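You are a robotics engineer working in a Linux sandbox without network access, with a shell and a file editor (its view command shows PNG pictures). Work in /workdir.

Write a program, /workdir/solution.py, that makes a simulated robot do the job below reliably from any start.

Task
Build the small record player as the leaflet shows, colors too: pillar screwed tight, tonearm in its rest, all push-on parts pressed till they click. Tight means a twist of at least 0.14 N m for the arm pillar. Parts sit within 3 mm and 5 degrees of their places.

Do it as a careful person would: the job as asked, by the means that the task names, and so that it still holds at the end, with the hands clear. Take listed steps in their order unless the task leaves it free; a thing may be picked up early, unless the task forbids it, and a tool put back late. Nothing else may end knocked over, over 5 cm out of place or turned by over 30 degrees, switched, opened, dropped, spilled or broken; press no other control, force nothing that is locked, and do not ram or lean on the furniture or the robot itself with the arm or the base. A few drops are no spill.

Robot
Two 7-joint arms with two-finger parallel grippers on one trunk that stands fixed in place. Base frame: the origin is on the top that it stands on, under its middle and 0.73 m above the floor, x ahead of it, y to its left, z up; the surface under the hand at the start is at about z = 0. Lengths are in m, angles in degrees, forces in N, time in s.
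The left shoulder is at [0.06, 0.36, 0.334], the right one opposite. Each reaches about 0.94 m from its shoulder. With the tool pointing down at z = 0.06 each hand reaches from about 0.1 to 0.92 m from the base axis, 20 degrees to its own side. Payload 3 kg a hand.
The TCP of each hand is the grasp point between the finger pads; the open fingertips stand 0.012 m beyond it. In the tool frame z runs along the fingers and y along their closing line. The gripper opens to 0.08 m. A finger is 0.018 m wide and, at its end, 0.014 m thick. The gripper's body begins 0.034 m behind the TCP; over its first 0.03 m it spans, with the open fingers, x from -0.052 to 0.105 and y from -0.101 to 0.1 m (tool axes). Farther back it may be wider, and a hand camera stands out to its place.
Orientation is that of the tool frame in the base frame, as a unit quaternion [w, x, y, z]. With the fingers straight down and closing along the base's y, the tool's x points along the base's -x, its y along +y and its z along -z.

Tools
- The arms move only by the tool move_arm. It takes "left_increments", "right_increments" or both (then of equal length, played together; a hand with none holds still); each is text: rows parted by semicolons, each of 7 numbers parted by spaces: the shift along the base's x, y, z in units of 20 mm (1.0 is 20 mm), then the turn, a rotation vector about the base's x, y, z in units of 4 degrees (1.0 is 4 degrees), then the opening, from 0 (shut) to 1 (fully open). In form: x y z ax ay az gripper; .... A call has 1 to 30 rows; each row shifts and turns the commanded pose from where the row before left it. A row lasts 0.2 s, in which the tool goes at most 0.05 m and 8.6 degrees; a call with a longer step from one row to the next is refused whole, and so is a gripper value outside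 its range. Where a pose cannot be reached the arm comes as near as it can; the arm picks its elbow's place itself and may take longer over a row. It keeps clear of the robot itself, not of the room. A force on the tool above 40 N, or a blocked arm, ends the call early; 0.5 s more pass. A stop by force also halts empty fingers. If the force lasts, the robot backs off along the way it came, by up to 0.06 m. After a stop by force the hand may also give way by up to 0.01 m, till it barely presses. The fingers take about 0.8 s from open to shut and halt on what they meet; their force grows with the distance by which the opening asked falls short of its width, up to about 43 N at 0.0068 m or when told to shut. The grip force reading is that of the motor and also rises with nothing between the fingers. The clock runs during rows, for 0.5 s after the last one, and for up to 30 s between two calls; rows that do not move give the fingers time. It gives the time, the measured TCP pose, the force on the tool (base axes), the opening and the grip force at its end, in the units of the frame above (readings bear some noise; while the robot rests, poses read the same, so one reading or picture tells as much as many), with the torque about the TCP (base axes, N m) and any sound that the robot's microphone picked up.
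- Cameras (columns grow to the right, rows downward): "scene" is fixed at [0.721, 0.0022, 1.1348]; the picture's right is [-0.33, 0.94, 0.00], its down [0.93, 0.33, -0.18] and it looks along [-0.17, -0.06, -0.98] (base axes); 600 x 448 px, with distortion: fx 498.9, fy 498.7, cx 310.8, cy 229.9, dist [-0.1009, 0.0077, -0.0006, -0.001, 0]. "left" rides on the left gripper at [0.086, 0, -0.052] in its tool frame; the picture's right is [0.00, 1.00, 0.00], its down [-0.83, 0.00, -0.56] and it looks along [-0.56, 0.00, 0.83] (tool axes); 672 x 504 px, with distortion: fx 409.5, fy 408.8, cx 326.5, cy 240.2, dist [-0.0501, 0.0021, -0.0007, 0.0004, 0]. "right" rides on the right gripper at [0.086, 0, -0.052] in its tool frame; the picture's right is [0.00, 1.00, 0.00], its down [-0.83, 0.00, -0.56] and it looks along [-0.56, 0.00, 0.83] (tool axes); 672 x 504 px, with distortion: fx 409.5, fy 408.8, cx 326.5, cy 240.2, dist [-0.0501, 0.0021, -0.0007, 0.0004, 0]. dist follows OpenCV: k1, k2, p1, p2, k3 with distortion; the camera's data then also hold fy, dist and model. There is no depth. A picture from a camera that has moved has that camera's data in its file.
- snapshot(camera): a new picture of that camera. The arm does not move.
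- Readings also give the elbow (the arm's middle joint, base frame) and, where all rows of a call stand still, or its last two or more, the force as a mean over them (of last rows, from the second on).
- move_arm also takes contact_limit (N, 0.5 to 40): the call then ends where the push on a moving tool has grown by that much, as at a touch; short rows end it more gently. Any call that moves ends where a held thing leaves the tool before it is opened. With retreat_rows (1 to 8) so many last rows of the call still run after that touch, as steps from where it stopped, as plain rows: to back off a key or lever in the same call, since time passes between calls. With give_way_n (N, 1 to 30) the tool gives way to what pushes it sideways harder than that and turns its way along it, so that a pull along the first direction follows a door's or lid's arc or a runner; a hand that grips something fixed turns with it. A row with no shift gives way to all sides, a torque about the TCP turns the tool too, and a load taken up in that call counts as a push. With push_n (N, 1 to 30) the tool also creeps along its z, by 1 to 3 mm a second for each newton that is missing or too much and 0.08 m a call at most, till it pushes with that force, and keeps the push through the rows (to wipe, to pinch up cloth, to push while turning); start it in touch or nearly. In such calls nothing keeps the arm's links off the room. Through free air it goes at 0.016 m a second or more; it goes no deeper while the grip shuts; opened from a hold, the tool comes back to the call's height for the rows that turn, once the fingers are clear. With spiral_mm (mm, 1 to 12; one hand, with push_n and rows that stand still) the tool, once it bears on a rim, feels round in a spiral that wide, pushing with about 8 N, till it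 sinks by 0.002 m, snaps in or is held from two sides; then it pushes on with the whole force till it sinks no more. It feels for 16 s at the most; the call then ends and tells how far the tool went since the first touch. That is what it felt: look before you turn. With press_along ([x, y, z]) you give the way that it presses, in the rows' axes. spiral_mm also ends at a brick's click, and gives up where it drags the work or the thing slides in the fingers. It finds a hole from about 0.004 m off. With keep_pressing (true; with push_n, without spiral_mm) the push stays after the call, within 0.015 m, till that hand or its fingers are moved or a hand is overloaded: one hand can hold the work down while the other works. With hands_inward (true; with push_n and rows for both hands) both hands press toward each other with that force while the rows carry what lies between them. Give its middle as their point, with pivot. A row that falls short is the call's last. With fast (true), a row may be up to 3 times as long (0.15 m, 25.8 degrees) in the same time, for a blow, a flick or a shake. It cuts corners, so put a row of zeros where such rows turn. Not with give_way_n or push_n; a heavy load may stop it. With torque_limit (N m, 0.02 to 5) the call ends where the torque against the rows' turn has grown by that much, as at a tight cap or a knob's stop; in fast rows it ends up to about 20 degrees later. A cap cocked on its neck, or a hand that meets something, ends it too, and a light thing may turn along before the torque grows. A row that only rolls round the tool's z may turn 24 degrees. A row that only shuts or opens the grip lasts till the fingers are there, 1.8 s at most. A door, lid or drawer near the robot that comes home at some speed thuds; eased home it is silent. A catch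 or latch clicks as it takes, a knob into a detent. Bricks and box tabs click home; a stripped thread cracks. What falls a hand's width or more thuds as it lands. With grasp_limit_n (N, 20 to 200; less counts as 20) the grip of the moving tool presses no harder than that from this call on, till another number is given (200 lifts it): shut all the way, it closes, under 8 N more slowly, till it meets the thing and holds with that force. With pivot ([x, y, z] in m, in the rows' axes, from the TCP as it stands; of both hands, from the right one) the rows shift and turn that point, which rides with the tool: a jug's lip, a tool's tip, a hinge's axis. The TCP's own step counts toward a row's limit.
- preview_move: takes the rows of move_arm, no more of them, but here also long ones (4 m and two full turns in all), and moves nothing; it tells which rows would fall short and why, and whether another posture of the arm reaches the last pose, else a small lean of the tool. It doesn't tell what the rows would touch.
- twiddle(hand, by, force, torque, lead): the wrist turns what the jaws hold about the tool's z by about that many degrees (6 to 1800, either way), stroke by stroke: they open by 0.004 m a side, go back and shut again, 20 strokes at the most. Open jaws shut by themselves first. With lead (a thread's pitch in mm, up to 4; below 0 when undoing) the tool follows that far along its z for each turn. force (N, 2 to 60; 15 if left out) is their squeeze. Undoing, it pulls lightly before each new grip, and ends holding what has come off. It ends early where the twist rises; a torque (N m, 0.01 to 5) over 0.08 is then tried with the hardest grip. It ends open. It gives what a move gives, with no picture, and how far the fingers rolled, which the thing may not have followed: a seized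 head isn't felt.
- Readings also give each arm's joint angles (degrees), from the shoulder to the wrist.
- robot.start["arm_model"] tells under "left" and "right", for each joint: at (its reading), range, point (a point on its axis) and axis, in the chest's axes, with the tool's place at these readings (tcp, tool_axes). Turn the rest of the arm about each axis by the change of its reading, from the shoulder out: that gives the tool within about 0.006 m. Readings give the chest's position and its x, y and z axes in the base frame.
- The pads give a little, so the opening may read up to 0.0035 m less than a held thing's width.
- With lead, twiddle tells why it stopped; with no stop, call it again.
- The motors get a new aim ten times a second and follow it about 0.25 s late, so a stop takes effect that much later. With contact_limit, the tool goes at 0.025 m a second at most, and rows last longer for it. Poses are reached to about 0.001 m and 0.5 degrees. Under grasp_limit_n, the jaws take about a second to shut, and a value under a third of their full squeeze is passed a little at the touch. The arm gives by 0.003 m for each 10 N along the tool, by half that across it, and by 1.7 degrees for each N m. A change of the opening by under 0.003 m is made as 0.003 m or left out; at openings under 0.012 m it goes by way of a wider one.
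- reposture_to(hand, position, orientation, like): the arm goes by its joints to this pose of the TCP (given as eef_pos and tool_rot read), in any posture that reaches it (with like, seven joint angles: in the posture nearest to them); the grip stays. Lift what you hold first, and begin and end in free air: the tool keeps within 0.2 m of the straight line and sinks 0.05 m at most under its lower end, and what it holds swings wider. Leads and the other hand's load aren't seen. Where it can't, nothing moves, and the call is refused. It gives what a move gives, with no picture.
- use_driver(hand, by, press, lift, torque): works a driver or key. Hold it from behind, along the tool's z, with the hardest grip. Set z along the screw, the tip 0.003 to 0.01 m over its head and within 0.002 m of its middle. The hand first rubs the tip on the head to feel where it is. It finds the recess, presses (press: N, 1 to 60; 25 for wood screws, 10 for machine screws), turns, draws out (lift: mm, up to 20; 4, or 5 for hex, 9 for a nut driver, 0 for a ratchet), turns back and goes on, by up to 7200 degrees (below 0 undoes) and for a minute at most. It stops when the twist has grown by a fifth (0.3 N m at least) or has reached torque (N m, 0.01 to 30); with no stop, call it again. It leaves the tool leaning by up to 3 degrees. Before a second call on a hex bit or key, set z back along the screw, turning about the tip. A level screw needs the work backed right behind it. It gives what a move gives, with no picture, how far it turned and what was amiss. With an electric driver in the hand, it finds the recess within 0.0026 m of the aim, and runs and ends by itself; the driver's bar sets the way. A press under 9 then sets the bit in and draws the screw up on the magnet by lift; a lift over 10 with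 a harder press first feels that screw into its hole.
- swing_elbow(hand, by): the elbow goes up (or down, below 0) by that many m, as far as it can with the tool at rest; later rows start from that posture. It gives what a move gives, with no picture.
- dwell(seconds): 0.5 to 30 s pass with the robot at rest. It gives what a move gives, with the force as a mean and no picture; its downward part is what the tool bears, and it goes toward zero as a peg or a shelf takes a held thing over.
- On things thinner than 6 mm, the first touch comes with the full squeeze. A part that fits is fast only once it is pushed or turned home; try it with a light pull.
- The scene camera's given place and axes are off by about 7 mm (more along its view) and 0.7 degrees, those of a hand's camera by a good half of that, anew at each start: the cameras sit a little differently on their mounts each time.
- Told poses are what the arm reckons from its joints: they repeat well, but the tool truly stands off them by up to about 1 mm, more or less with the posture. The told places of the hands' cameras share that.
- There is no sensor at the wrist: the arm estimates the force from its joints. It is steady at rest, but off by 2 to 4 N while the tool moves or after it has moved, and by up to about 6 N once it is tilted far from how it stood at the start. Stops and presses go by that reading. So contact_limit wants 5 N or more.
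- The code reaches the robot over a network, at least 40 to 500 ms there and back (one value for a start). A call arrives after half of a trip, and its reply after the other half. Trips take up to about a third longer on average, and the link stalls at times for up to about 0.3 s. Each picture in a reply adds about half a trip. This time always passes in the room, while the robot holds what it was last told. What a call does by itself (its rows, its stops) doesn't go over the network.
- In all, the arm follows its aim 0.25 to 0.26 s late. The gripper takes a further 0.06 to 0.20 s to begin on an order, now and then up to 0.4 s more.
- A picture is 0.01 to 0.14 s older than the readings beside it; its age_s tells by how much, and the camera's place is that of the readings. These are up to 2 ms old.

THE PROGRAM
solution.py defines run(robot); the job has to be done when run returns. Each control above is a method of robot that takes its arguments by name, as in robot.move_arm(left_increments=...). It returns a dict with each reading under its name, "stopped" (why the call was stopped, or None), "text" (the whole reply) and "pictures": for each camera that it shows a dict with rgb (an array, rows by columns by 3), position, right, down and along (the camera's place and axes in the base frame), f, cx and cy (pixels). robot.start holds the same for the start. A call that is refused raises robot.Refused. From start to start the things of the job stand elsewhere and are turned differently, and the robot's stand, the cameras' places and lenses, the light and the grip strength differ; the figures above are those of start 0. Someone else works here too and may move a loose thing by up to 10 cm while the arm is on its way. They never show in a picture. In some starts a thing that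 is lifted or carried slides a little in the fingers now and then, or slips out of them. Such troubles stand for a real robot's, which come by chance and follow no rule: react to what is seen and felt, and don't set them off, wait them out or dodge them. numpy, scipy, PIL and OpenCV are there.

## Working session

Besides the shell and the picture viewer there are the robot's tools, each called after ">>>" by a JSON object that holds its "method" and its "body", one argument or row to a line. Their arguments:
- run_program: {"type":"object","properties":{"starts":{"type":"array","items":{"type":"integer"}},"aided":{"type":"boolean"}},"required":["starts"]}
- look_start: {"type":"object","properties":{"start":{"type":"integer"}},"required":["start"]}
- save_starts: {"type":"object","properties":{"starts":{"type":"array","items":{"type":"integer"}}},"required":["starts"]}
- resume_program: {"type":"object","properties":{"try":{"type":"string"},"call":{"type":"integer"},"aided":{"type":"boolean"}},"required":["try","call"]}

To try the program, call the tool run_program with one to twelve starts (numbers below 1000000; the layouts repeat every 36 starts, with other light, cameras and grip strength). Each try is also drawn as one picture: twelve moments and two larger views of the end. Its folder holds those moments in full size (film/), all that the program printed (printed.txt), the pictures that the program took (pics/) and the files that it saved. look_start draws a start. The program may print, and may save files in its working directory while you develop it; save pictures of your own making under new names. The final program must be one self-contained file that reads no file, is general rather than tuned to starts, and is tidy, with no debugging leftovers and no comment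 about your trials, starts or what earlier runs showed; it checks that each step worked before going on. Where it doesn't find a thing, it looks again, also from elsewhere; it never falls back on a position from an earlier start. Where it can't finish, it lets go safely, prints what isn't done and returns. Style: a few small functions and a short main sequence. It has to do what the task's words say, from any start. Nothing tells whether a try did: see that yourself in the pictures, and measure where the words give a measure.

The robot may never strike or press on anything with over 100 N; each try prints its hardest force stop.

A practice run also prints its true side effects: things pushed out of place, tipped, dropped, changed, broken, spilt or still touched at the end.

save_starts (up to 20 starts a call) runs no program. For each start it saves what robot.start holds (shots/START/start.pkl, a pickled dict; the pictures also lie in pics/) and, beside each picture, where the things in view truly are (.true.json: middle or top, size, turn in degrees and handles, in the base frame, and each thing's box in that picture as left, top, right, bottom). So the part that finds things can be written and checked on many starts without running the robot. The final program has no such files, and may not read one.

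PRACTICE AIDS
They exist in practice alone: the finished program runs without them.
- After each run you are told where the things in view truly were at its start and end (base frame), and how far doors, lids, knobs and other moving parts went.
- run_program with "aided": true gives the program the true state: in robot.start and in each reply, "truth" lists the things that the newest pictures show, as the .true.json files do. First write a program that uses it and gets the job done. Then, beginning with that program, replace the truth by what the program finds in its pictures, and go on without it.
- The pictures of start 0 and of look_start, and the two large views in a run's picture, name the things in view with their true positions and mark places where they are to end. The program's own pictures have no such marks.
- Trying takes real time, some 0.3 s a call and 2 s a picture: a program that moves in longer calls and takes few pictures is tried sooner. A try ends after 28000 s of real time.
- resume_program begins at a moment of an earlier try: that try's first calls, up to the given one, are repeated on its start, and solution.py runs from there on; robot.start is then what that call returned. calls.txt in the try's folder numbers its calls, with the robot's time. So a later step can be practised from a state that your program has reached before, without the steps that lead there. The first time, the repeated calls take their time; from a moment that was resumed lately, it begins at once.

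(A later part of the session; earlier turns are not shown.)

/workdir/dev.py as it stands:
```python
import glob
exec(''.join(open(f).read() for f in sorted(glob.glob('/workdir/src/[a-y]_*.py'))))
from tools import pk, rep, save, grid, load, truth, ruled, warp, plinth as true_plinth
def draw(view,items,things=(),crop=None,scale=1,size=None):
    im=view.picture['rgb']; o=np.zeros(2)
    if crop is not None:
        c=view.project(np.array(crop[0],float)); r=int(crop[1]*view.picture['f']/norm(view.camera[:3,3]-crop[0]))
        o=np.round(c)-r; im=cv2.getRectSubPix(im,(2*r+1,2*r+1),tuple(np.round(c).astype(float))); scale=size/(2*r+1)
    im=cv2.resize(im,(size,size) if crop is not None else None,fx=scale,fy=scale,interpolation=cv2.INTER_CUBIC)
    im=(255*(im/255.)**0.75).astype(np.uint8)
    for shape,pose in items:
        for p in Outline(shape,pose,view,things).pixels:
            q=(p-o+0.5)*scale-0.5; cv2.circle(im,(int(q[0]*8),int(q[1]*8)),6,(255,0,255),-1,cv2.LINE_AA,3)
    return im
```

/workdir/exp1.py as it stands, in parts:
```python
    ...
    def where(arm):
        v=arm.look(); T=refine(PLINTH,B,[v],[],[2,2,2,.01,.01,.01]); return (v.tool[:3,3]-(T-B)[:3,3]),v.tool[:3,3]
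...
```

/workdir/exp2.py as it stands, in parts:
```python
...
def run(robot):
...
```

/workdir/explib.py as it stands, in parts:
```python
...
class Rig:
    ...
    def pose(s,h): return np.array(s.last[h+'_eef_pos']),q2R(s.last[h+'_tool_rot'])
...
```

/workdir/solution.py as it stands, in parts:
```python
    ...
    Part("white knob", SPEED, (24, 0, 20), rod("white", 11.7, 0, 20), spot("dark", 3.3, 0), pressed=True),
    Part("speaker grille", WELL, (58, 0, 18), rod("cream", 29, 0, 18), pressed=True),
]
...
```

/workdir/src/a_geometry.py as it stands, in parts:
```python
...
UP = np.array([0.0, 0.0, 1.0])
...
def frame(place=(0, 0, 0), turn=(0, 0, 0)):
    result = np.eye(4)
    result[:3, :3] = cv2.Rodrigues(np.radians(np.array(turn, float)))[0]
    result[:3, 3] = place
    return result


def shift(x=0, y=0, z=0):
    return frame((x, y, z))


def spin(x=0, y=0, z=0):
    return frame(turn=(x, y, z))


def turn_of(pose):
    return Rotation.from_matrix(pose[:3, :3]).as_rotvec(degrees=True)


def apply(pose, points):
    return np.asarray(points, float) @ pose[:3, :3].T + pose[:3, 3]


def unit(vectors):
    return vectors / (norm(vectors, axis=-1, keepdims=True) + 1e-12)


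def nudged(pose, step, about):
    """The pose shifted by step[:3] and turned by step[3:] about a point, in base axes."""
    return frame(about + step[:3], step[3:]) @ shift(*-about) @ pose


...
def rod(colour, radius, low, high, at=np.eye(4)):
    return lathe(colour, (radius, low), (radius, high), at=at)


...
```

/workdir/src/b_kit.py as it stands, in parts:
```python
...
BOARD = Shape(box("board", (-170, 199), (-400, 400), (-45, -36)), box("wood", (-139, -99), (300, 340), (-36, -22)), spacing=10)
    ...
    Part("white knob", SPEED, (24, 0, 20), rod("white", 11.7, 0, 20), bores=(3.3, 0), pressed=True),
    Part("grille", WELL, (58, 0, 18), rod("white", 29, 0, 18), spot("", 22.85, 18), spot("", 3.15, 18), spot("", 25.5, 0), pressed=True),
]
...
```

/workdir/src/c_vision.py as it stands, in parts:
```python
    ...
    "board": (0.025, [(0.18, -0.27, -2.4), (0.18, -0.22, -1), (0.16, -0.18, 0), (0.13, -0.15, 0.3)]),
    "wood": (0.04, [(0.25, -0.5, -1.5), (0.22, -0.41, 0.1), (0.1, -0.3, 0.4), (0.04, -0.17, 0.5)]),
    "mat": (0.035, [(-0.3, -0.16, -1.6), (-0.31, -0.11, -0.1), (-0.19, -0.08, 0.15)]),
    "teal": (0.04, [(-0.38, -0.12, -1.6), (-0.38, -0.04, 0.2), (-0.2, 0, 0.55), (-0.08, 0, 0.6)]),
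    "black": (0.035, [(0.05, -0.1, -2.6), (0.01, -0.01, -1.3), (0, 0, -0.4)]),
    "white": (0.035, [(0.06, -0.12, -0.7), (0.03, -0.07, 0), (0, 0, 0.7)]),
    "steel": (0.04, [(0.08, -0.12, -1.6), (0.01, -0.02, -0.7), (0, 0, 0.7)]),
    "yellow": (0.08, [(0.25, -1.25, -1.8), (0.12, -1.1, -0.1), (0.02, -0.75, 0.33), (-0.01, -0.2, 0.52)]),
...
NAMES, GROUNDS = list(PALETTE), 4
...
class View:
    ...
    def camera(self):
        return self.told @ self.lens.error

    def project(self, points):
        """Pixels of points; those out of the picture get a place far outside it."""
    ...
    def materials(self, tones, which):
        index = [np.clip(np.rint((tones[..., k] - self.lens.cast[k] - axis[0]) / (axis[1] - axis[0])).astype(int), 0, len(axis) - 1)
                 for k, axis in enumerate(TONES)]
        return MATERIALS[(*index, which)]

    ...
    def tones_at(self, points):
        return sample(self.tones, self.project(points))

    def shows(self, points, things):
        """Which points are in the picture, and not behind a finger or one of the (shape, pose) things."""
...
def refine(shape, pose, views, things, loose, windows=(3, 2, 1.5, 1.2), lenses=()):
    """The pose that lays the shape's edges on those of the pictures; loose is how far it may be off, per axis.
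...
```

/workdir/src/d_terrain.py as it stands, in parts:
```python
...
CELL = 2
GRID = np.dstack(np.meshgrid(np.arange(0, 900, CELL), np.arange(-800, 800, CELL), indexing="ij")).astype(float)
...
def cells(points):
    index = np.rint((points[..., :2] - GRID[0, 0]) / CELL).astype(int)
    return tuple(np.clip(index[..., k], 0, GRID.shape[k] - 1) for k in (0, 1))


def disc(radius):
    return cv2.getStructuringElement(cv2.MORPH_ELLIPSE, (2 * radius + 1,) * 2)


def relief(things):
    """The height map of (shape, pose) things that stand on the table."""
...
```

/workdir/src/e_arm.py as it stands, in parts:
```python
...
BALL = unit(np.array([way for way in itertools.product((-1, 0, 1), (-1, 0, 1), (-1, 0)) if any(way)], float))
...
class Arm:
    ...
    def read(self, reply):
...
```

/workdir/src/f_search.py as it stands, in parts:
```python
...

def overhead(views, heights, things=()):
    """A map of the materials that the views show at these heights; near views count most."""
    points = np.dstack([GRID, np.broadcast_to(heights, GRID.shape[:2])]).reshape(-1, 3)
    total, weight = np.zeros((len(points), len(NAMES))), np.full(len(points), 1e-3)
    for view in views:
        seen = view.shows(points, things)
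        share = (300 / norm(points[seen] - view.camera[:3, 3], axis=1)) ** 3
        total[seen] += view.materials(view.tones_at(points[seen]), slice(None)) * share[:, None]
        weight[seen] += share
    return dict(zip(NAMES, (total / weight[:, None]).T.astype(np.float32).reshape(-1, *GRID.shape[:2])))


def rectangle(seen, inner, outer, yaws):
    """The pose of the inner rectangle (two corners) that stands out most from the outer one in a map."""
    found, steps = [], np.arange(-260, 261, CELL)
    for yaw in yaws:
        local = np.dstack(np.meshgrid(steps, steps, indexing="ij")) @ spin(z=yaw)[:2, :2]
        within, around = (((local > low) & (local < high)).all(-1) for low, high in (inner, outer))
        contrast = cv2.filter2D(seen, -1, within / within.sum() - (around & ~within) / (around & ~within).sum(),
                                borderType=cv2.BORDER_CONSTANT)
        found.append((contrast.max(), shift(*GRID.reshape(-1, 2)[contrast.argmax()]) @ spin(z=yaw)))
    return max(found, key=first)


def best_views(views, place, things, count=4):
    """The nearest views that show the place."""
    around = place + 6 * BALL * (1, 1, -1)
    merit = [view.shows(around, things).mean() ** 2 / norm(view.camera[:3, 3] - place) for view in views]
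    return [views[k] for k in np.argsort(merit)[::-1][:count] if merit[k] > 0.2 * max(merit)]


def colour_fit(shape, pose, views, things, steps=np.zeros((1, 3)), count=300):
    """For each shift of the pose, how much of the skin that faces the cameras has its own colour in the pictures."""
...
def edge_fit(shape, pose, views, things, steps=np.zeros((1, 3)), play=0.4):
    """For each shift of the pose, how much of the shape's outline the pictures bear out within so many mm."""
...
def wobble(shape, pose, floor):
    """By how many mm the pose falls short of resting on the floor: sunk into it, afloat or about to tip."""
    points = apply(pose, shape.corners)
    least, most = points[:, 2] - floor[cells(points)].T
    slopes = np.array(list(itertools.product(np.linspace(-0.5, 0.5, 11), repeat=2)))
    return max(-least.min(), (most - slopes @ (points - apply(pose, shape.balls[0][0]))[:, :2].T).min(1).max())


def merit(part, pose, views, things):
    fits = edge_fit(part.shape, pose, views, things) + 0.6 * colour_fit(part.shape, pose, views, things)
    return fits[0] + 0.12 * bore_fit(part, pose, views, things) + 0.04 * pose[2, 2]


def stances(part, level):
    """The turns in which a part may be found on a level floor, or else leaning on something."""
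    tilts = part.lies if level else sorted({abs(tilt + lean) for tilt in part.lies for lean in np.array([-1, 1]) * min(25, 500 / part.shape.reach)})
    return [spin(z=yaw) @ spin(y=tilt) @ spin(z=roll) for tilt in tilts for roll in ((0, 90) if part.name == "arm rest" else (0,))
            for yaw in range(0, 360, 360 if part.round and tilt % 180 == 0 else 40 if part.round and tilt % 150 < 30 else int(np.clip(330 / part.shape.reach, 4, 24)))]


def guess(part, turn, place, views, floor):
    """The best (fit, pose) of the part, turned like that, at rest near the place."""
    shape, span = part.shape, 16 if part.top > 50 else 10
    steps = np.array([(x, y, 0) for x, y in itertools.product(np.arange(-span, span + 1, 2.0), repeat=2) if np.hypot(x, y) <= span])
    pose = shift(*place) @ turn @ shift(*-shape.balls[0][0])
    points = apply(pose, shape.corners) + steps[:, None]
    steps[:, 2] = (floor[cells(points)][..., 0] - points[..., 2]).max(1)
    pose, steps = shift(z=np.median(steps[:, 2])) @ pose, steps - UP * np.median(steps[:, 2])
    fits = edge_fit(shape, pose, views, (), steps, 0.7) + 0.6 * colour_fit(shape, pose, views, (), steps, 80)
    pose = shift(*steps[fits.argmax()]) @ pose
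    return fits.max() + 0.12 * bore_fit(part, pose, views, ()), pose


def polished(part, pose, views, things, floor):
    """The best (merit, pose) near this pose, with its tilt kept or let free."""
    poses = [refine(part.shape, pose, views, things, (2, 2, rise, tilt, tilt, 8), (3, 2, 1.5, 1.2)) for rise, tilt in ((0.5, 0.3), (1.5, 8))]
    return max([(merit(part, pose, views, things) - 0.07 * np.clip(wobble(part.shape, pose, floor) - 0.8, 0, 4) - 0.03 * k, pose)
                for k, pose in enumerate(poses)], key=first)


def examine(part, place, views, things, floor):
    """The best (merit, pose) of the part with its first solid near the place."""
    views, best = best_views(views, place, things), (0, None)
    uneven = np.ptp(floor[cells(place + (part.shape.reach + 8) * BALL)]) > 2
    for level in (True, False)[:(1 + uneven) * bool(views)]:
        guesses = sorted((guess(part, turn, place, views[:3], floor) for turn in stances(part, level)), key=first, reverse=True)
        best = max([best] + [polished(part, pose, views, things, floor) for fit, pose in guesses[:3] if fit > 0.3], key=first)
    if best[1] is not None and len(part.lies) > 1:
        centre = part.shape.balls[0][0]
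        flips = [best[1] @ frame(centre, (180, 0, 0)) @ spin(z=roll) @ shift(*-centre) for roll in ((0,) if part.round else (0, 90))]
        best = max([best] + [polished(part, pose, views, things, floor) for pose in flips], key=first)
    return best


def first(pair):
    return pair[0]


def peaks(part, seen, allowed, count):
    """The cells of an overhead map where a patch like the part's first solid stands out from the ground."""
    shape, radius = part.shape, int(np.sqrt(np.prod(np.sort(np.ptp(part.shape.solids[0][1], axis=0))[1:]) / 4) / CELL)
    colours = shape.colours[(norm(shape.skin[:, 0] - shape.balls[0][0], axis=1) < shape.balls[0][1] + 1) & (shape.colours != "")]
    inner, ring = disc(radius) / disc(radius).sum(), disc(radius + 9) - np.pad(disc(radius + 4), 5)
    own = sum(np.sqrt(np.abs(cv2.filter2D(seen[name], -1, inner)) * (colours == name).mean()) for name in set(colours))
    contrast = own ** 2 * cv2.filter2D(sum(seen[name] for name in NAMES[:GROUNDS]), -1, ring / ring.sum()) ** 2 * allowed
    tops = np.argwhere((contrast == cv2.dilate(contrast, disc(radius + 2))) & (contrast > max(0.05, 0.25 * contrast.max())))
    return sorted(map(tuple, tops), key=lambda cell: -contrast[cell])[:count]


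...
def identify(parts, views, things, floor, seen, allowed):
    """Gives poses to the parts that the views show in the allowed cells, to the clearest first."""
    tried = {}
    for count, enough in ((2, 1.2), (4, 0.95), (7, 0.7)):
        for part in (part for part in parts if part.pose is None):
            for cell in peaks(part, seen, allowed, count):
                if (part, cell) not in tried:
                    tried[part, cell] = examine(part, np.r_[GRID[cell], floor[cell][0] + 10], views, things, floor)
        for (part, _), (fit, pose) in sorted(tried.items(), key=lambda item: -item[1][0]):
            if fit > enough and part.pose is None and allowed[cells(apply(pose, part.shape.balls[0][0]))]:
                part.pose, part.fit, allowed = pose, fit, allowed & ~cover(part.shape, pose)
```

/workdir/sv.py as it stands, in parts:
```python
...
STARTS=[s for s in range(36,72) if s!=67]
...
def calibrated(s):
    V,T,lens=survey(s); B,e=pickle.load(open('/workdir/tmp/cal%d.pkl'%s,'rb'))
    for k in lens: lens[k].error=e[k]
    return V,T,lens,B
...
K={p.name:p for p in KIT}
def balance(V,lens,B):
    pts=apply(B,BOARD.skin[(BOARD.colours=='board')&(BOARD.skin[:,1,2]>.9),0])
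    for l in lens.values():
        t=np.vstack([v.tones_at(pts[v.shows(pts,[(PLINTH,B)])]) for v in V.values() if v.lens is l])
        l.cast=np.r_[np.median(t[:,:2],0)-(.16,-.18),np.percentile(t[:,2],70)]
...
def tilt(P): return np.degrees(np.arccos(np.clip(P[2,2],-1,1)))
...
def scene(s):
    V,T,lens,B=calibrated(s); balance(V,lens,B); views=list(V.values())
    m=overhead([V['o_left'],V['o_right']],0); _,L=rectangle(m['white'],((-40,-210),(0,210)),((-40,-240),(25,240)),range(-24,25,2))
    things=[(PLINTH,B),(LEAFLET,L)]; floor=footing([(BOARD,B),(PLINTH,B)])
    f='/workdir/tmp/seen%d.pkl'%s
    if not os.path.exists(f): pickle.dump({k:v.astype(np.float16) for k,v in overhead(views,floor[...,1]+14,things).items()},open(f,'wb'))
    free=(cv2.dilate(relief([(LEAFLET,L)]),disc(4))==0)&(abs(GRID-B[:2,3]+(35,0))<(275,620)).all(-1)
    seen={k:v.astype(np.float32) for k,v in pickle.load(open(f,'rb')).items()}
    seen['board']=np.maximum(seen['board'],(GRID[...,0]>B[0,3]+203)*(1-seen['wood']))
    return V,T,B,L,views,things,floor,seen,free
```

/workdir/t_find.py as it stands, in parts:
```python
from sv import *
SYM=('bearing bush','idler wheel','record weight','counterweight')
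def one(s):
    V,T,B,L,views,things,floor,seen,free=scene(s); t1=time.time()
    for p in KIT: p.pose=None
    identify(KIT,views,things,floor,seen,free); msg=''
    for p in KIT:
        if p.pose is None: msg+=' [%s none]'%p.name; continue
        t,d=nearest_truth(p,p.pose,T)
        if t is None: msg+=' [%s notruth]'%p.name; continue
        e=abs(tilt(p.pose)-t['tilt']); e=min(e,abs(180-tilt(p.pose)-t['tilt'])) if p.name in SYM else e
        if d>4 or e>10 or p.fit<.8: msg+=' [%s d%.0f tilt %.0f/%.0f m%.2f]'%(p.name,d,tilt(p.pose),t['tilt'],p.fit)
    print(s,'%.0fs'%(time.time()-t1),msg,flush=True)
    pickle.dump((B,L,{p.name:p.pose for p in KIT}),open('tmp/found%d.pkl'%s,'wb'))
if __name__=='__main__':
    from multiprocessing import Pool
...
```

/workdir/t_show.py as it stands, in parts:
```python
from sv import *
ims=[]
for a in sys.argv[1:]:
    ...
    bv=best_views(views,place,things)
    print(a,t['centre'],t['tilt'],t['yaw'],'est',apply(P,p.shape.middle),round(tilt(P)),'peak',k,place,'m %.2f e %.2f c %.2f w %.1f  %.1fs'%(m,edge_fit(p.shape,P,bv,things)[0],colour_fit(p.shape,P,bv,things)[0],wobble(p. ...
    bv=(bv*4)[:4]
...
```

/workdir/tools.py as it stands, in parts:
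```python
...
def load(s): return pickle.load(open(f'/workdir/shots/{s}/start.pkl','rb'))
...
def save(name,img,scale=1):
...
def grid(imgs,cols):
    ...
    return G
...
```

View /workdir/tmp/a.png

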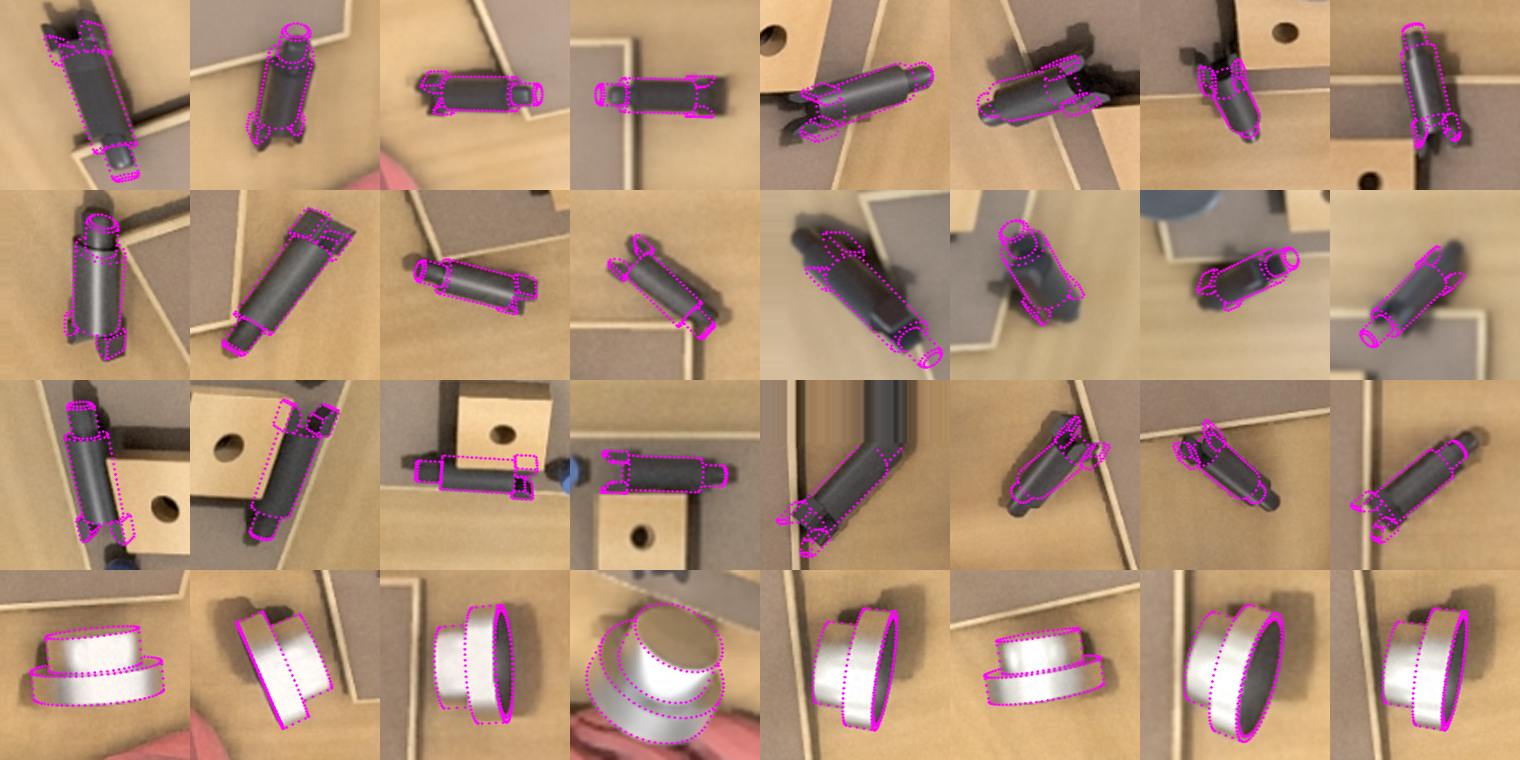

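```bash
cd /workdir && rm -f tmp/*.png && cat > t_prof.py <<'EOF'
from sv import *
import cProfile,pstats
V,T,B,L,views,things,floor,seen,free=scene(37); p=K['arm rest']
cProfile.run("examine(p,np.array([374,305,10.]),views,things,floor)",'tmp/prof'); pstats.Stats('tmp/prof').sort_stats('tottime').print_stats(10)
ims=[]
for s,c in((37,(374,315,13)),(55,(335,369,13)),(69,(526,374,9)),(44,(367,381,17))):
    V,T,B,L,views,things,floor,seen,free=scene(s); c=np.array(c,float)
    for v in best_views(views,c,things)[:2]:
        u=v.project(c).astype(int); r=50; sl=np.s_[max(u[1]-r,0):u[1]+r,max(u[0]-r,0):u[0]+r]
        m=v.materials(v.tones[sl],slice(None)); ims+=[cv2.resize(x,(190,190)) for x in(v.picture['rgb'][sl],(m[...,[4,0,1]]*255).astype(np.uint8))]
        print(s,(v.tones_at(c[None]+np.array([[0,0,6],[3,0,6],[0,3,6]]))-v.lens.cast).tolist().__repr__()[:0],(v.tones_at(c[None]+np.array([[0,0,6],[4,0,5],[0,4,5]]))-v.lens.cast).ravel())
save('a.png',grid(ims,8))
EOF
python t_prof.py | cut -c1-150 | grep -v '^$'
```

```text
Fri Jan  1 19:42:28 2027    tmp/prof
         1844083 function calls in 3.653 seconds
   Ordered by: internal time
   List reduced from 178 to 10 due to restriction <10>
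   ncalls  tottime  percall  cumtime  percall filename:lineno(function)
     7932    0.479    0.000    0.895    0.000 <string>:104(entry)
   130228    0.378    0.000    0.378    0.000 {method 'reduce' of 'numpy.ufunc' objects}
     4984    0.267    0.000    0.267    0.000 {remap}
     3418    0.236    0.000    0.236    0.000 <string>:270(along)
      330    0.206    0.001    2.999    0.009 <string>:623(guess)
     9218    0.202    0.000    0.540    0.000 <string>:251(project)
      346    0.174    0.001    1.805    0.005 <string>:572(edge_fit)
    29512    0.114    0.000    0.120    0.000 <string>:35(apply)
     1310    0.107    0.000    1.275    0.001 <string>:292(__init__)
37  [ 0.05  0.01 -1.07  0.05  0.01 -1.05  0.04  0.   -1.08]
37  [ 0.11  0.03 -1.04  0.11 -0.03 -1.14  0.11  0.02 -1.03]
55  [ 0.04 -0.01 -1.12  0.16 -0.04 -1.24  0.13 -0.03 -1.22]
55  [ 0.03 -0.02 -0.96  0.1  -0.06 -1.07  0.11 -0.05 -1.03]
69  [-0.01  0.01 -0.81 -0.    0.01 -0.94  0.03  0.03 -0.88]
69  [ 0.02  0.02 -0.86  0.01 -0.01 -0.37  0.02  0.02 -0.51]
44  [-0.02  0.01 -0.37 -0.01  0.03 -0.73 -0.01  0.02 -0.31]
44  [ 0.01  0.01 -1.    0.04  0.02 -1.2   0.03  0.03 -1.02]
```

View /workdir/tmp/a.png

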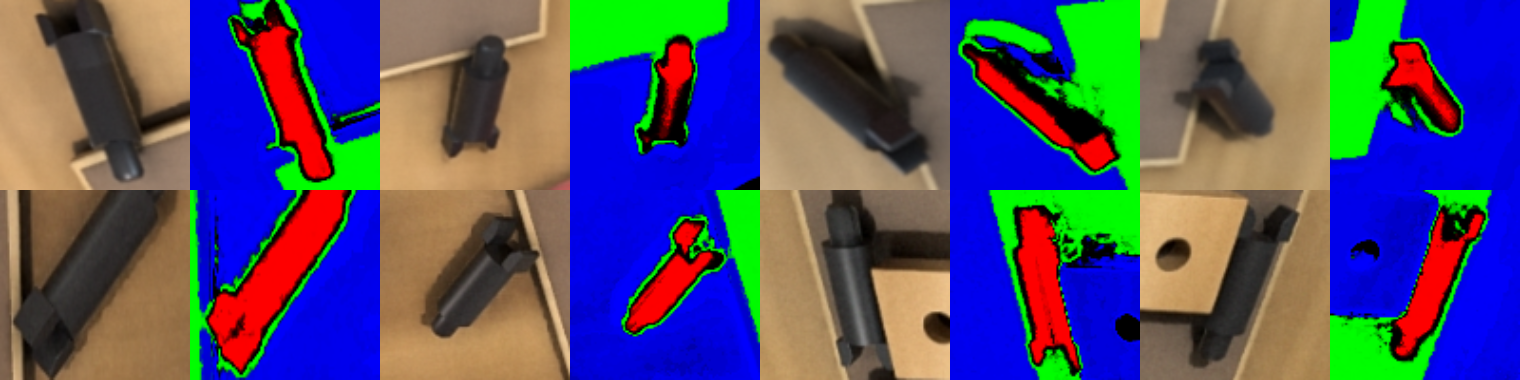

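```bash
cd /workdir && rm -f tmp/*.png && sed -i 's/"black": (0.035, \[(0.05, -0.1, -2.6), (0.01, -0.01, -1.3), (0, 0, -0.4)\]),/"black": (0.045, [(0.07, -0.12, -2.6), (0.08, -0.05, -1.2), (0.01, 0, -0.9), (0, 0, -0.4)]),/' src/c_vision.py && sed -i 's/things=\[(PLINTH,B),(LEAFLET,L)\]; floor/things=[(PLINTH,B),(LEAFLET,L),(BOARD,B)]; floor/' sv.py && cat > t_rest.py <<'EOF'
from sv import *
p=K['arm rest']; ims=[]
for s in (37,40,41,55,44,69,39,43):
    V,T,B,L,views,things,floor,seen,free=scene(s); t=[t for t in T if t['name']==p.name][0]; c=np.array(t['centre'])*1000
    bv=best_views(views,c,things); R=[]
    for yaw in range(0,360,8):
        for roll in range(0,180,30):
            P=shift(*c)@spin(z=yaw)@spin(y=t['tilt'])@spin(z=roll)@shift(z=-28)
            st=np.array(list(itertools.product((-2,0,2),repeat=3)),float); f=edge_fit(p.shape,P,bv,things,st,.7)
            R.append((f.max(),shift(*st[f.argmax()])@P))
    R=[refine(p.shape,P,bv,things,(2,2,2,5,5,10),(3,2,1.5,1.2)) for _,P in sorted(R,key=first)[::-1][:8]]
    m,P=max([(merit(p,P,bv,things),P) for P in R],key=first)
    print(s,c,t['tilt'],apply(P,(0,0,28)),round(tilt(P)),'roll',np.degrees(np.arctan2(P[2,1],-P[2,0])).round(),'m %.2f e %.2f c %.2f w %.1f'%(m,edge_fit(p.shape,P,bv,things)[0],colour_fit(p.shape,P,bv,things)[0],wobble(p.shape,P,floor)))
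    ims+=[draw(v,[(p.shape,P)],things,crop=(c,36),size=380) for v in bv[:1]]
save('a.png',grid(ims,4))
EOF
python t_rest.py
```

```text
37 [374. 315.  13.] 107 [373.77 315.19  11.85] 108 roll 0.0 m 0.86 e 0.49 c 0.64 w 1.0
40 [355. 345.  17.] 90 [354.24 345.28  17.01] 90 roll 7.0 m 0.99 e 0.59 c 0.67 w 0.2
41 [380. 287.   8.] 90 [381.07 287.23   7.68] 90 roll 15.0 m 0.90 e 0.55 c 0.57 w 0.3
55 [335. 369.  13.] 72 [335.08 369.29  13.18] 70 roll 38.0 m 0.89 e 0.53 c 0.58 w 0.5
44 [367. 381.  17.] 90 [366.92 380.58  16.78] 90 roll 1.0 m 0.91 e 0.51 c 0.67 w -0.4
69 [526. 374.   9.] 87 [526.57 374.34   8.04] 87 roll 144.0 m 0.96 e 0.58 c 0.63 w 0.5
39 [330. 310.   9.] 87 [330.17 309.3    7.61] 87 roll 89.0 m 0.89 e 0.56 c 0.54 w 1.0
43 [416. 398.  17.] 90 [415.56 396.91  17.58] 91 roll 9.0 m 0.90 e 0.58 c 0.53 w 0.6
```

View /workdir/tmp/a.png

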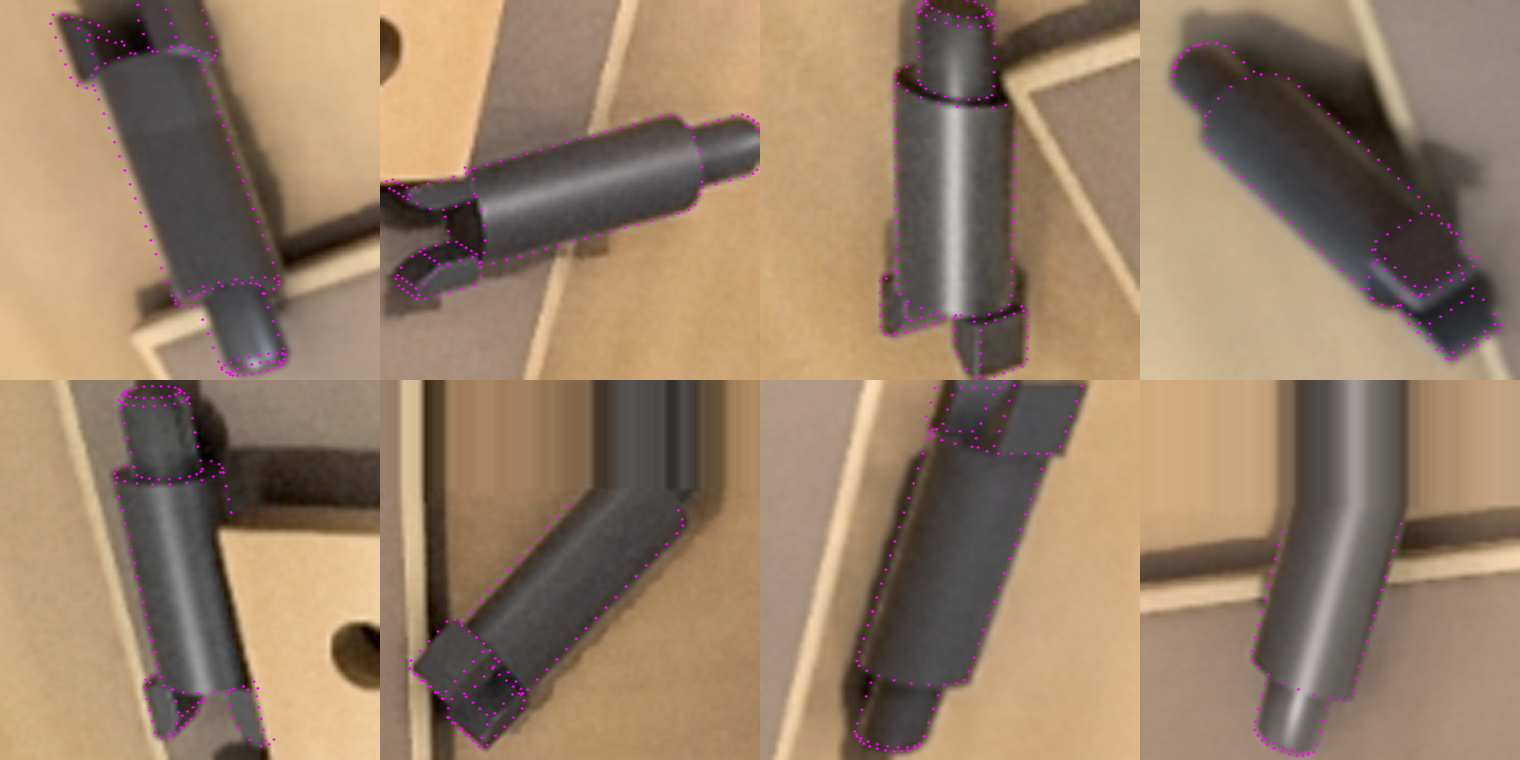

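```bash
cd /workdir && rm -f tmp/*.png tmp/seen*.pkl && python - <<'EOF'
s=open('src/f_search.py').read()
a=s.index('def stances'); b=s.index('def guess')
s=s[:a]+'''def stances(part, level):
    """The turns in which a part may be found on a level floor, or else leaning on something."""
    lean, step = min(25, 500 / part.shape.reach), int(np.clip(330 / part.shape.reach, 4, 24))
    tilts = part.lies if level else {180 - abs(180 - abs(tilt + way * lean)) for tilt in part.lies for way in (-1, 1)}
    return [spin(z=yaw) @ spin(y=tilt) for tilt in tilts
            for yaw in range(0, 360, step if not part.round else 360 if tilt % 180 == 0 else 45 if tilt % 150 < 30 else step)]


def variations(part, pose):
    """Turns near that of the pose, also end for end and rolled."""
    lean = min(12, 200 / part.shape.reach)
    return [frame(turn=turn_of(pose)) @ spin(x * lean, y * lean) @ spin(x=flip) @ spin(z=roll) for x in (-1, 0, 1) for y in (-1, 0, 1)
            for flip in (0, 180)[:len(part.lies)] for roll in range(0, 180, 45 if part.name == "arm rest" else 180)]


'''+s[b:]
a=s.index('def examine'); b=s.index('def first(')
s=s[:a]+'''def examine(part, place, views, things, floor):
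    """The best (merit, pose) of the part with its first solid near the place."""
    def best_of(turns, near):
        guesses = sorted((guess(part, turn, near, views[:3], floor) for turn in turns), key=first, reverse=True)
        return max([best] + [polished(part, pose, views, things, floor) for fit, pose in guesses[:3] if fit > 0.3], key=first)

    views, best = best_views(views, place, things), (0, None)
    if views:
        best = best_of(stances(part, True), place)
        if np.ptp(floor[cells(place + (part.shape.reach + 8) * BALL)]) > 2:
            best = best_of(stances(part, False), place)
    return best_of(variations(part, best[1]), apply(best[1], part.shape.balls[0][0])) if best[0] > 0.35 else best


'''+s[b:]
s=s.replace('''shape.colours[(norm(shape.skin[:, 0] - shape.balls[0][0], axis=1) < shape.balls[0][1] + 1) & (shape.colours != "")]
    inner, ring = disc(radius) / disc(radius).sum(), disc(radius + 9) - np.pad(disc(radius + 4), 5)''','''np.where(shape.colours == "", "steel", shape.colours)[norm(shape.skin[:, 0] - centre, axis=1) < reach + 1]
    inner, ring = disc(radius) / disc(radius).sum(), disc(int(reach / CELL) + 8) - np.pad(disc(int(reach / CELL) + 3), 5)''').replace("    colours = np.where(shape","    centre, reach = shape.balls[0]\n    colours = np.where(shape")
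s=s.replace("(7, 0.7)","(7, 0.6)")
open('src/f_search.py','w').write(s)
EOF
export OMP_NUM_THREADS=1 OPENBLAS_NUM_THREADS=1; (python t_find.py > tmp/find.log 2>&1 &) ; sleep 5; echo started
```

```text
started
```

```bash
cd /workdir && sleep 420; cat tmp/find.log; cat exp1.py | head -60
```

```text
37 59s  [idler cap d0 tilt 12/0 m1.41]
36 67s 
38 57s  [speaker d584 tilt 52/62 m0.80]
39 61s 
40 55s  [motor pulley d2 tilt 78/90 m1.14] [grille d903 tilt 1/13 m0.64]
41 61s  [motor pulley d1 tilt 78/90 m1.18]
42 47s  [motor pulley d1 tilt 78/90 m1.21] [idler cap d2 tilt 12/0 m1.09]
43 58s 
44 58s 
45 46s 
47 47s 
46 64s  [idler cap d1 tilt 17/0 m1.31]
48 50s  [motor pulley d1 tilt 78/90 m1.07] [pivot cap d2 tilt 17/0 m1.40]
49 54s  [motor pulley d1 tilt 72/100 m1.05]
50 51s  [pivot cap d1 tilt 17/0 m1.40]
51 47s  [pivot cap d1 tilt 12/0 m1.38]
53 41s  [idler cap d1 tilt 12/0 m1.44]
52 50s  [pivot cap d1 tilt 12/0 m1.28]
def run(robot):
    L,R,B,K=start0(robot)
    L.move(aim((450,420,280)))
    R.move(aim((446,5,125),0),wait=2)
    def where(arm):
        v=arm.look(); T=refine(PLINTH,B,[v],[],[2,2,2,.01,.01,.01]); return (v.tool[:3,3]-(T-B)[:3,3]),v.tool[:3,3]
    a0,c0=where(R); r0=R.tool[:3,3].copy(); tot=0
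    for d in (0.2,0.2,0.2,0.2,0.2,-0.2,-0.2,-0.2,-0.5,0.5,1,-1):
        R.move(shift(d,d,0)@R.tool,wait=1); a,c=where(R); tot+=d; print('cmd %.1f'%tot,'seen',a-a0,'cam',c-c0,'read',R.tool[:3,3]-r0)
    def trial(arm,name,p,off,yaw,zs):
        part=K[name]; T=shift(*p)
        arm.move(aim((p[0],p[1],150),yaw),grip=min(80,part.width+16))
        arm.move(aim((p[0],p[1],p[2]+60),yaw),wait=1); v=keep(arm,name+'_pre')
        T=refine(part.shape,T,[v],[],[2,2,.05,.01,.01,.01]); p=T[:3,3]
        arm.move(aim(p+(0,0,zs+8),yaw)); arm.move(aim(p+(0,0,zs),yaw),wait=1); arm.move(grip=0,wait=4); print(name,'grip',brief(arm),arm.reply[arm.name+'_finger_force'])
        arm.move(aim((p[0],p[1],150),yaw)); seat=(B@part.seat)[:3,3]
        top={'bearing bush':62,'idler wheel':16,'white knob':13,'orange knob':13,'record weight':14}[name]
        arm.move(aim((seat[0],seat[1],150),yaw)); arm.move(aim(seat+(0,0,zs+top+12),yaw),wait=2); v=keep(arm,name+'_held')
        H=refine(part.shape,v.tool@DOWN@shift(z=-zs),[v],[],[1,1,.3,.5,2,.01]); G=inv(v.tool)@H; print('  in hand',G[:3,3],G[:3,2])
        P=refine(PLINTH,B,[v],[(part.shape,H)],[1,1,.2,.01,.01,.01]); err=(P@part.seat-H)[:3,3]; err[2]=0; print('  err',err)
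        arm.move(shift(*(err+(off,0,-9)))@arm.tool,wait=2); print('  above',brief(arm))
        arm.move(shift(z=-3-top)@arm.tool,contact_limit=8); print('  down %.1f'%(arm.tool[2,3]-seat[2]-zs),brief(arm))
        arm.move(wait=10,push_n=28,spiral_mm=3); print('  spiral %.1f'%(arm.tool[2,3]-seat[2]-zs),brief(arm))
        arm.move(wait=5,push_n=28); print('  push %.1f'%(arm.tool[2,3]-seat[2]-zs),brief(arm))
        arm.move(grip=part.width+10,wait=3); print('  open',brief(arm))
        arm.move(aim((seat[0],seat[1],max(125,seat[2]+70)),yaw),wait=1); v=keep(arm,name+'_done')
        H=refine(part.shape,B@part.seat,[v],[],[.1,.1,5,.01,.01,.01],(10,6,3,2,1)); print('  seen z',H[2,3]-seat[2])
        arm.move(aim((seat[0],seat[1],160),yaw))
    trial(R,'bearing bush',(609,-424,9),0,90,18)
    trial(R,'idler wheel',(608,-339,9),1,90,13.2)
    R.move(aim((450,-450,280)))
    trial(L,'white knob',(591,176.5,9),2,0,16)
    trial(L,'orange knob',(356,231,9),0.7,-90,16)
```

```bash
cd /workdir; tail -n +19 tmp/find.log; pkill -f t_find.py; python - <<'EOF'
s=open('src/f_search.py').read()
a=s.index('def polished'); b=s.index('def examine')
s=s[:a]+'''def levelled(part, pose):
    """The nearest pose in which the part can lie on a level floor."""
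    lean = min((tilt - tilt_of(pose) for tilt in part.lies), key=abs)
    return nudged(pose, np.r_[0, 0, 0, lean * unit(np.cross(UP, pose[:3, 2] + (1e-6, 0, 0)))], apply(pose, part.shape.balls[0][0]))


def polished(part, pose, views, things, floor):
    """The best (merit, pose) near this pose: lying level or, where the floor is uneven, also leaning."""
    def fitted(start, rise, tilt):
        found = refine(part.shape, start, views, things, (2, 2, rise, tilt, tilt, 8), (3, 2, 1.5, 1.2))
        return merit(part, found, views, things) - 0.07 * np.clip(wobble(part.shape, found, floor) - 1, 0, 4) - 0.005 * tilt, found

    uneven = np.ptp(floor[cells(apply(pose, part.shape.corners))]) > 2
    return max([fitted(levelled(part, pose), 0.7, 2 if part.name == "arm rest" else 0.02)]
               + ([fitted(pose, 1.5, 8)] if uneven else []), key=first)


'''+s[b:]
open('src/f_search.py','w').write(s)
s=open('src/a_geometry.py').read()
s=s.replace('def apply(','''def tilt_of(pose):
    return np.degrees(np.arccos(np.clip(pose[2, 2], -1, 1)))


def apply(''')
open('src/a_geometry.py','w').write(s)
EOF
python t_show.py 38:speaker 41:speaker 40:grille 49:pulley
```

```text
54 60s  [pivot cap d2 tilt 12/0 m1.29]
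55 61s  [bearing bush d2 tilt 12/0 m1.55] [grille none]
56 42s 
57 67s  [grille d911 tilt 1/10 m0.62]
58 46s  [idler cap d1 tilt 12/0 m1.41] [pivot cap d1 tilt 17/0 m1.38]
59 48s 
60 53s 
61 45s  [idler cap d1 tilt 12/0 m1.43]
62 47s  [motor pulley d1 tilt 78/90 m0.99] [pivot cap d1 tilt 12/0 m1.33]
63 55s 
64 60s  [motor pulley d2 tilt 77/90 m1.11] [grille d894 tilt 0/18 m0.60]
65 61s  [pivot cap d1 tilt 17/0 m1.42]
66 69s  [pivot cap d1 tilt 17/0 m1.37]
68 91s  [idler cap d3 tilt 12/0 m1.19] [white knob d198 tilt 12/0 m1.32] [grille d923 tilt 0/0 m0.64]
69 74s  [grille none]
70 66s  [pivot cap d1 tilt 17/0 m1.40]
71 67s  [motor pulley d3 tilt 53/81 m1.10] [pivot cap d4 tilt 37/0 m1.38]
38:speaker [0.384, 0.42, 0.021] 62 22.0 est [384.57 418.93  21.02] 62 peak 8 [376. 424.  10.] m 1.07 e 0.65 c 0.67 w 0.6  2.5s
41:speaker [0.67, 0.319, 0.021] 62 -168.0 est [670.69 318.12  21.31] 62 peak 5 [680. 326.  10.] m 1.01 e 0.66 c 0.55 w 0.3  2.1s
40:grille [0.491, 0.414, 0.015] 13 37.0 est [490.92 414.08  14.65] 13 peak 13 [490. 414.  10.] m 0.91 e 0.88 c 0.05 w 0.7  2.9s
49:pulley [0.456, -0.411, 0.008] 100 138.0 est [ 455.67 -410.65    8.34] 72 peak 0 [ 456. -412.   10.] m 1.00 e 0.62 c 0.68 w 0.9  1.3s
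```

View /workdir/tmp/a.png

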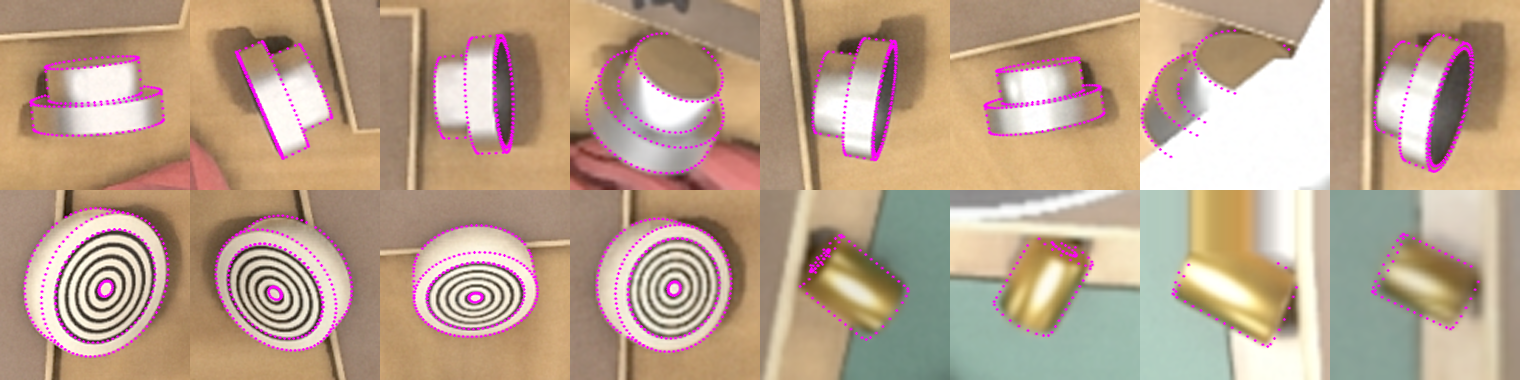

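```bash
cd /workdir && rm -f tmp/*.png && cat > t_cream.py <<'EOF'
from sv import *
p=K['grille']; A=[]
for s in STARTS[::2]+[55,57,69]:
    V,T,lens,B=calibrated(s); balance(V,lens,B); t=[t for t in T if t['name']=='speaker grille'][0]
    c=np.array(t['centre'])*1000; P=shift(*c)@shift(z=-9); bv=best_views(list(V.values()),c,[])
    pts=apply(P,[(x,y,18) for x in range(-18,19,2) for y in range(-18,19,2)])
    t=np.vstack([v.tones_at(pts[v.shows(pts,[])])-v.lens.cast for v in bv]); A.append(t)
    print(s,np.median(t[t[:,2]>np.percentile(t[:,2],70)],0),np.median(t[t[:,2]<np.percentile(t[:,2],30)],0),np.median(bv[0].materials(t+bv[0].lens.cast,slice(None)),0).round(1)[[0,1,5,8]])
EOF
python t_cream.py
```

```text
36 [ 0.01 -0.07  0.46] [ 0.03 -0.1   0.13] [0.  0.  0.9 0.3]
38 [-0.01 -0.07  0.52] [ 0.02 -0.11 -0.04] [0.  0.  0.9 0.4]
40 [-0.   -0.11  0.51] [ 0.04 -0.16 -0.15] [0.  0.3 0.3 0.4]
42 [ 0.01 -0.09  0.42] [ 0.03 -0.11  0.04] [0.  0.1 0.9 0.2]
44 [ 0.   -0.08  0.55] [ 0.03 -0.12 -0.17] [0.  0.  0.9 0.3]
46 [-0.04 -0.08  0.61] [-0.   -0.12 -0.05] [0.  0.  0.4 0.7]
48 [ 0.01 -0.03  0.59] [ 0.02 -0.08 -0.2 ] [0.  0.  1.  0.3]
50 [-0.02 -0.05  0.58] [ 0.01 -0.1  -0.09] [0.  0.  0.9 0.4]
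52 [ 0.02 -0.1   0.52] [ 0.01 -0.13 -0.1 ] [0.  0.1 0.9 0.4]
54 [-0.01 -0.06  0.52] [ 0.03 -0.12 -0.08] [0.  0.  0.9 0.3]
56 [ 0.   -0.03  0.51] [ 0.02 -0.06  0.07] [0.  0.  1.  0.3]
58 [-0.01 -0.08  0.48] [ 0.01 -0.11  0.06] [0.  0.1 0.9 0.4]
60 [-0.02 -0.09  0.43] [ 0.01 -0.15 -0.1 ] [0.  0.1 0.7 0.4]
62 [-0.01 -0.05  0.58] [ 0.01 -0.09 -0.11] [0.  0.  0.9 0.3]
64 [ 0.04 -0.14  0.5 ] [ 0.04 -0.15  0.11] [0.  0.6 0.1 0.3]
66 [-0.01 -0.08  0.52] [ 0.01 -0.1  -0.19] [0.  0.  0.9 0.3]
69 [-0.   -0.11  0.54] [ 0.03 -0.15 -0.09] [0.  0.2 0.3 0.5]
71 [-0.01 -0.06  0.44] [ 0.05 -0.13 -0.03] [0.  0.  0.9 0.3]
55 [ 0.03 -0.11  0.4 ] [ 0.03 -0.14 -0.04] [0.  0.4 0.5 0.3]
57 [ 0.01 -0.12  0.48] [ 0.04 -0.16 -0.09] [0.  0.4 0.2 0.4]
69 [-0.   -0.11  0.54] [ 0.03 -0.15 -0.09] [0.  0.2 0.3 0.5]
```

```bash
cd /workdir && python - <<'EOF'
s=open('src/c_vision.py').read()
s=s.replace('(0.1, -0.3, 0.4), (0.04, -0.17, 0.5)]','(0.1, -0.3, 0.4), (0.06, -0.22, 0.48)]').replace('''    "steel": (0.04''','''    "cream": (0.033, [(0.06, -0.18, -0.8), (0.025, -0.13, -0.1), (0, -0.11, 0.5), (0, -0.03, 0.62)]),
    "steel": (0.04''')
open('src/c_vision.py','w').write(s)
s=open('src/b_kit.py').read().replace('rod("white", 29, 0, 18)','rod("cream", 29, 0, 18)'); open('src/b_kit.py','w').write(s)
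s=open('src/f_search.py').read().replace("(7, 0.6)","(10, 0.6)")
a=s.index('def overhead'); b=s.index('def rectangle')
s=s[:a]+'''def materials_at(views, points, things=()):
    """How much of each material the views show at these points, and whether they show them; near views count most."""
    total, weight = np.zeros((len(points), len(NAMES))), np.zeros(len(points))
    for view in views:
        seen = view.shows(points, things)
        share = (300 / norm(points[seen] - view.camera[:3, 3], axis=1)) ** 3
        total[seen] += view.materials(view.tones_at(points[seen]), slice(None)) * share[:, None]
        weight[seen] += share
    return total / (weight[:, None] + 1e-3), weight > 0


def overhead(views, heights, things=()):
    """A map of each material, as the views show it at these heights."""
    points = np.dstack([GRID, np.broadcast_to(heights, GRID.shape[:2])]).reshape(-1, 3)
    return dict(zip(NAMES, materials_at(views, points, things)[0].T.astype(np.float32).reshape(-1, *GRID.shape[:2])))


def clutter_heights(views, suspect, things):
    """How high things that are not known may stand in the suspect cells: as far up as no view shows the table."""
    heights = np.zeros(GRID.shape[:2], np.float32)
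    for level in range(6, 110, 12):
        shares, _ = materials_at(views, np.insert(GRID[suspect], 2, level, axis=1), things)
        suspect[suspect] = shares[:, :3].sum(1) < 0.12
        suspect = cv2.morphologyEx(suspect.astype(np.uint8), cv2.MORPH_OPEN, disc(4 if level < 10 else 2)) > 0
        heights[suspect] = level + 12
    return heights


'''+s[b:]
s=s.replace("np.arange(-260, 261, CELL)","np.arange(-450, 451, CELL)")
open('src/f_search.py','w').write(s)
EOF
rm tmp/seen*.pkl; export OMP_NUM_THREADS=1 OPENBLAS_NUM_THREADS=1; cat > t_clut.py <<'EOF'
from sv import *
ims=[]
for s in (37,41,54,63):
    V,T,B,L,views,things,floor,seen,free=scene(s); _,_,P=pickle.load(open('tmp/found%d.pkl'%s,'rb')); t0=time.time()
    known=things+[(K[k].shape,p) for k,p in P.items() if p is not None]
    sus=(cv2.dilate(relief(known),disc(3))==0)&(GRID[...,0]<B[0,3]+200)
    H=clutter_heights(views,sus,things[:2]); t1=time.time()
    m=overhead([V['o_left'],V['o_right']],9); c,Q=rectangle(m['board']+m['teal'],((-170,-400),(199,400)),((-200,-430),(199,430)),(0,))
    Q=shift(z=B[2,3])@Q; Q2=refine(BOARD,Q,views,known[:2]+known[3:],(6,6,.3,.01,.01,1),(8,5,3,2,1.5))
    print(s,'%.1f'%(t1-t0),c,(Q-B)[:3,3],(Q2-B)[:3,3],turn_of(Q2))
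    ims.append((np.dstack([H*2.2,relief(known)*2.2,H*0]).clip(0,255)).astype(np.uint8)[:400])
save('a.png',grid(ims,2))
EOF
python t_clut.py; (python t_find.py > tmp/find.log 2>&1 &)
```

```text
37 2.3 0.6921214 [-7.9   2.63  0.  ] [-0.78  1.62 -3.95] [-0.    0.01  0.02]
41 2.6 0.64252543 [-4.44  3.97  0.  ] [-0.43  2.15 -3.51] [-0.02  0.   -0.09]
54 2.5 0.6239993 [-31.33  -1.45   0.  ] [-32.9    0.77  -0.52] [-0.01  0.    0.46]
63 2.4 0.6767017 [-4.42  1.59  0.  ] [ 0.18  1.35 -3.31] [ 0.01 -0.01  0.01]
```

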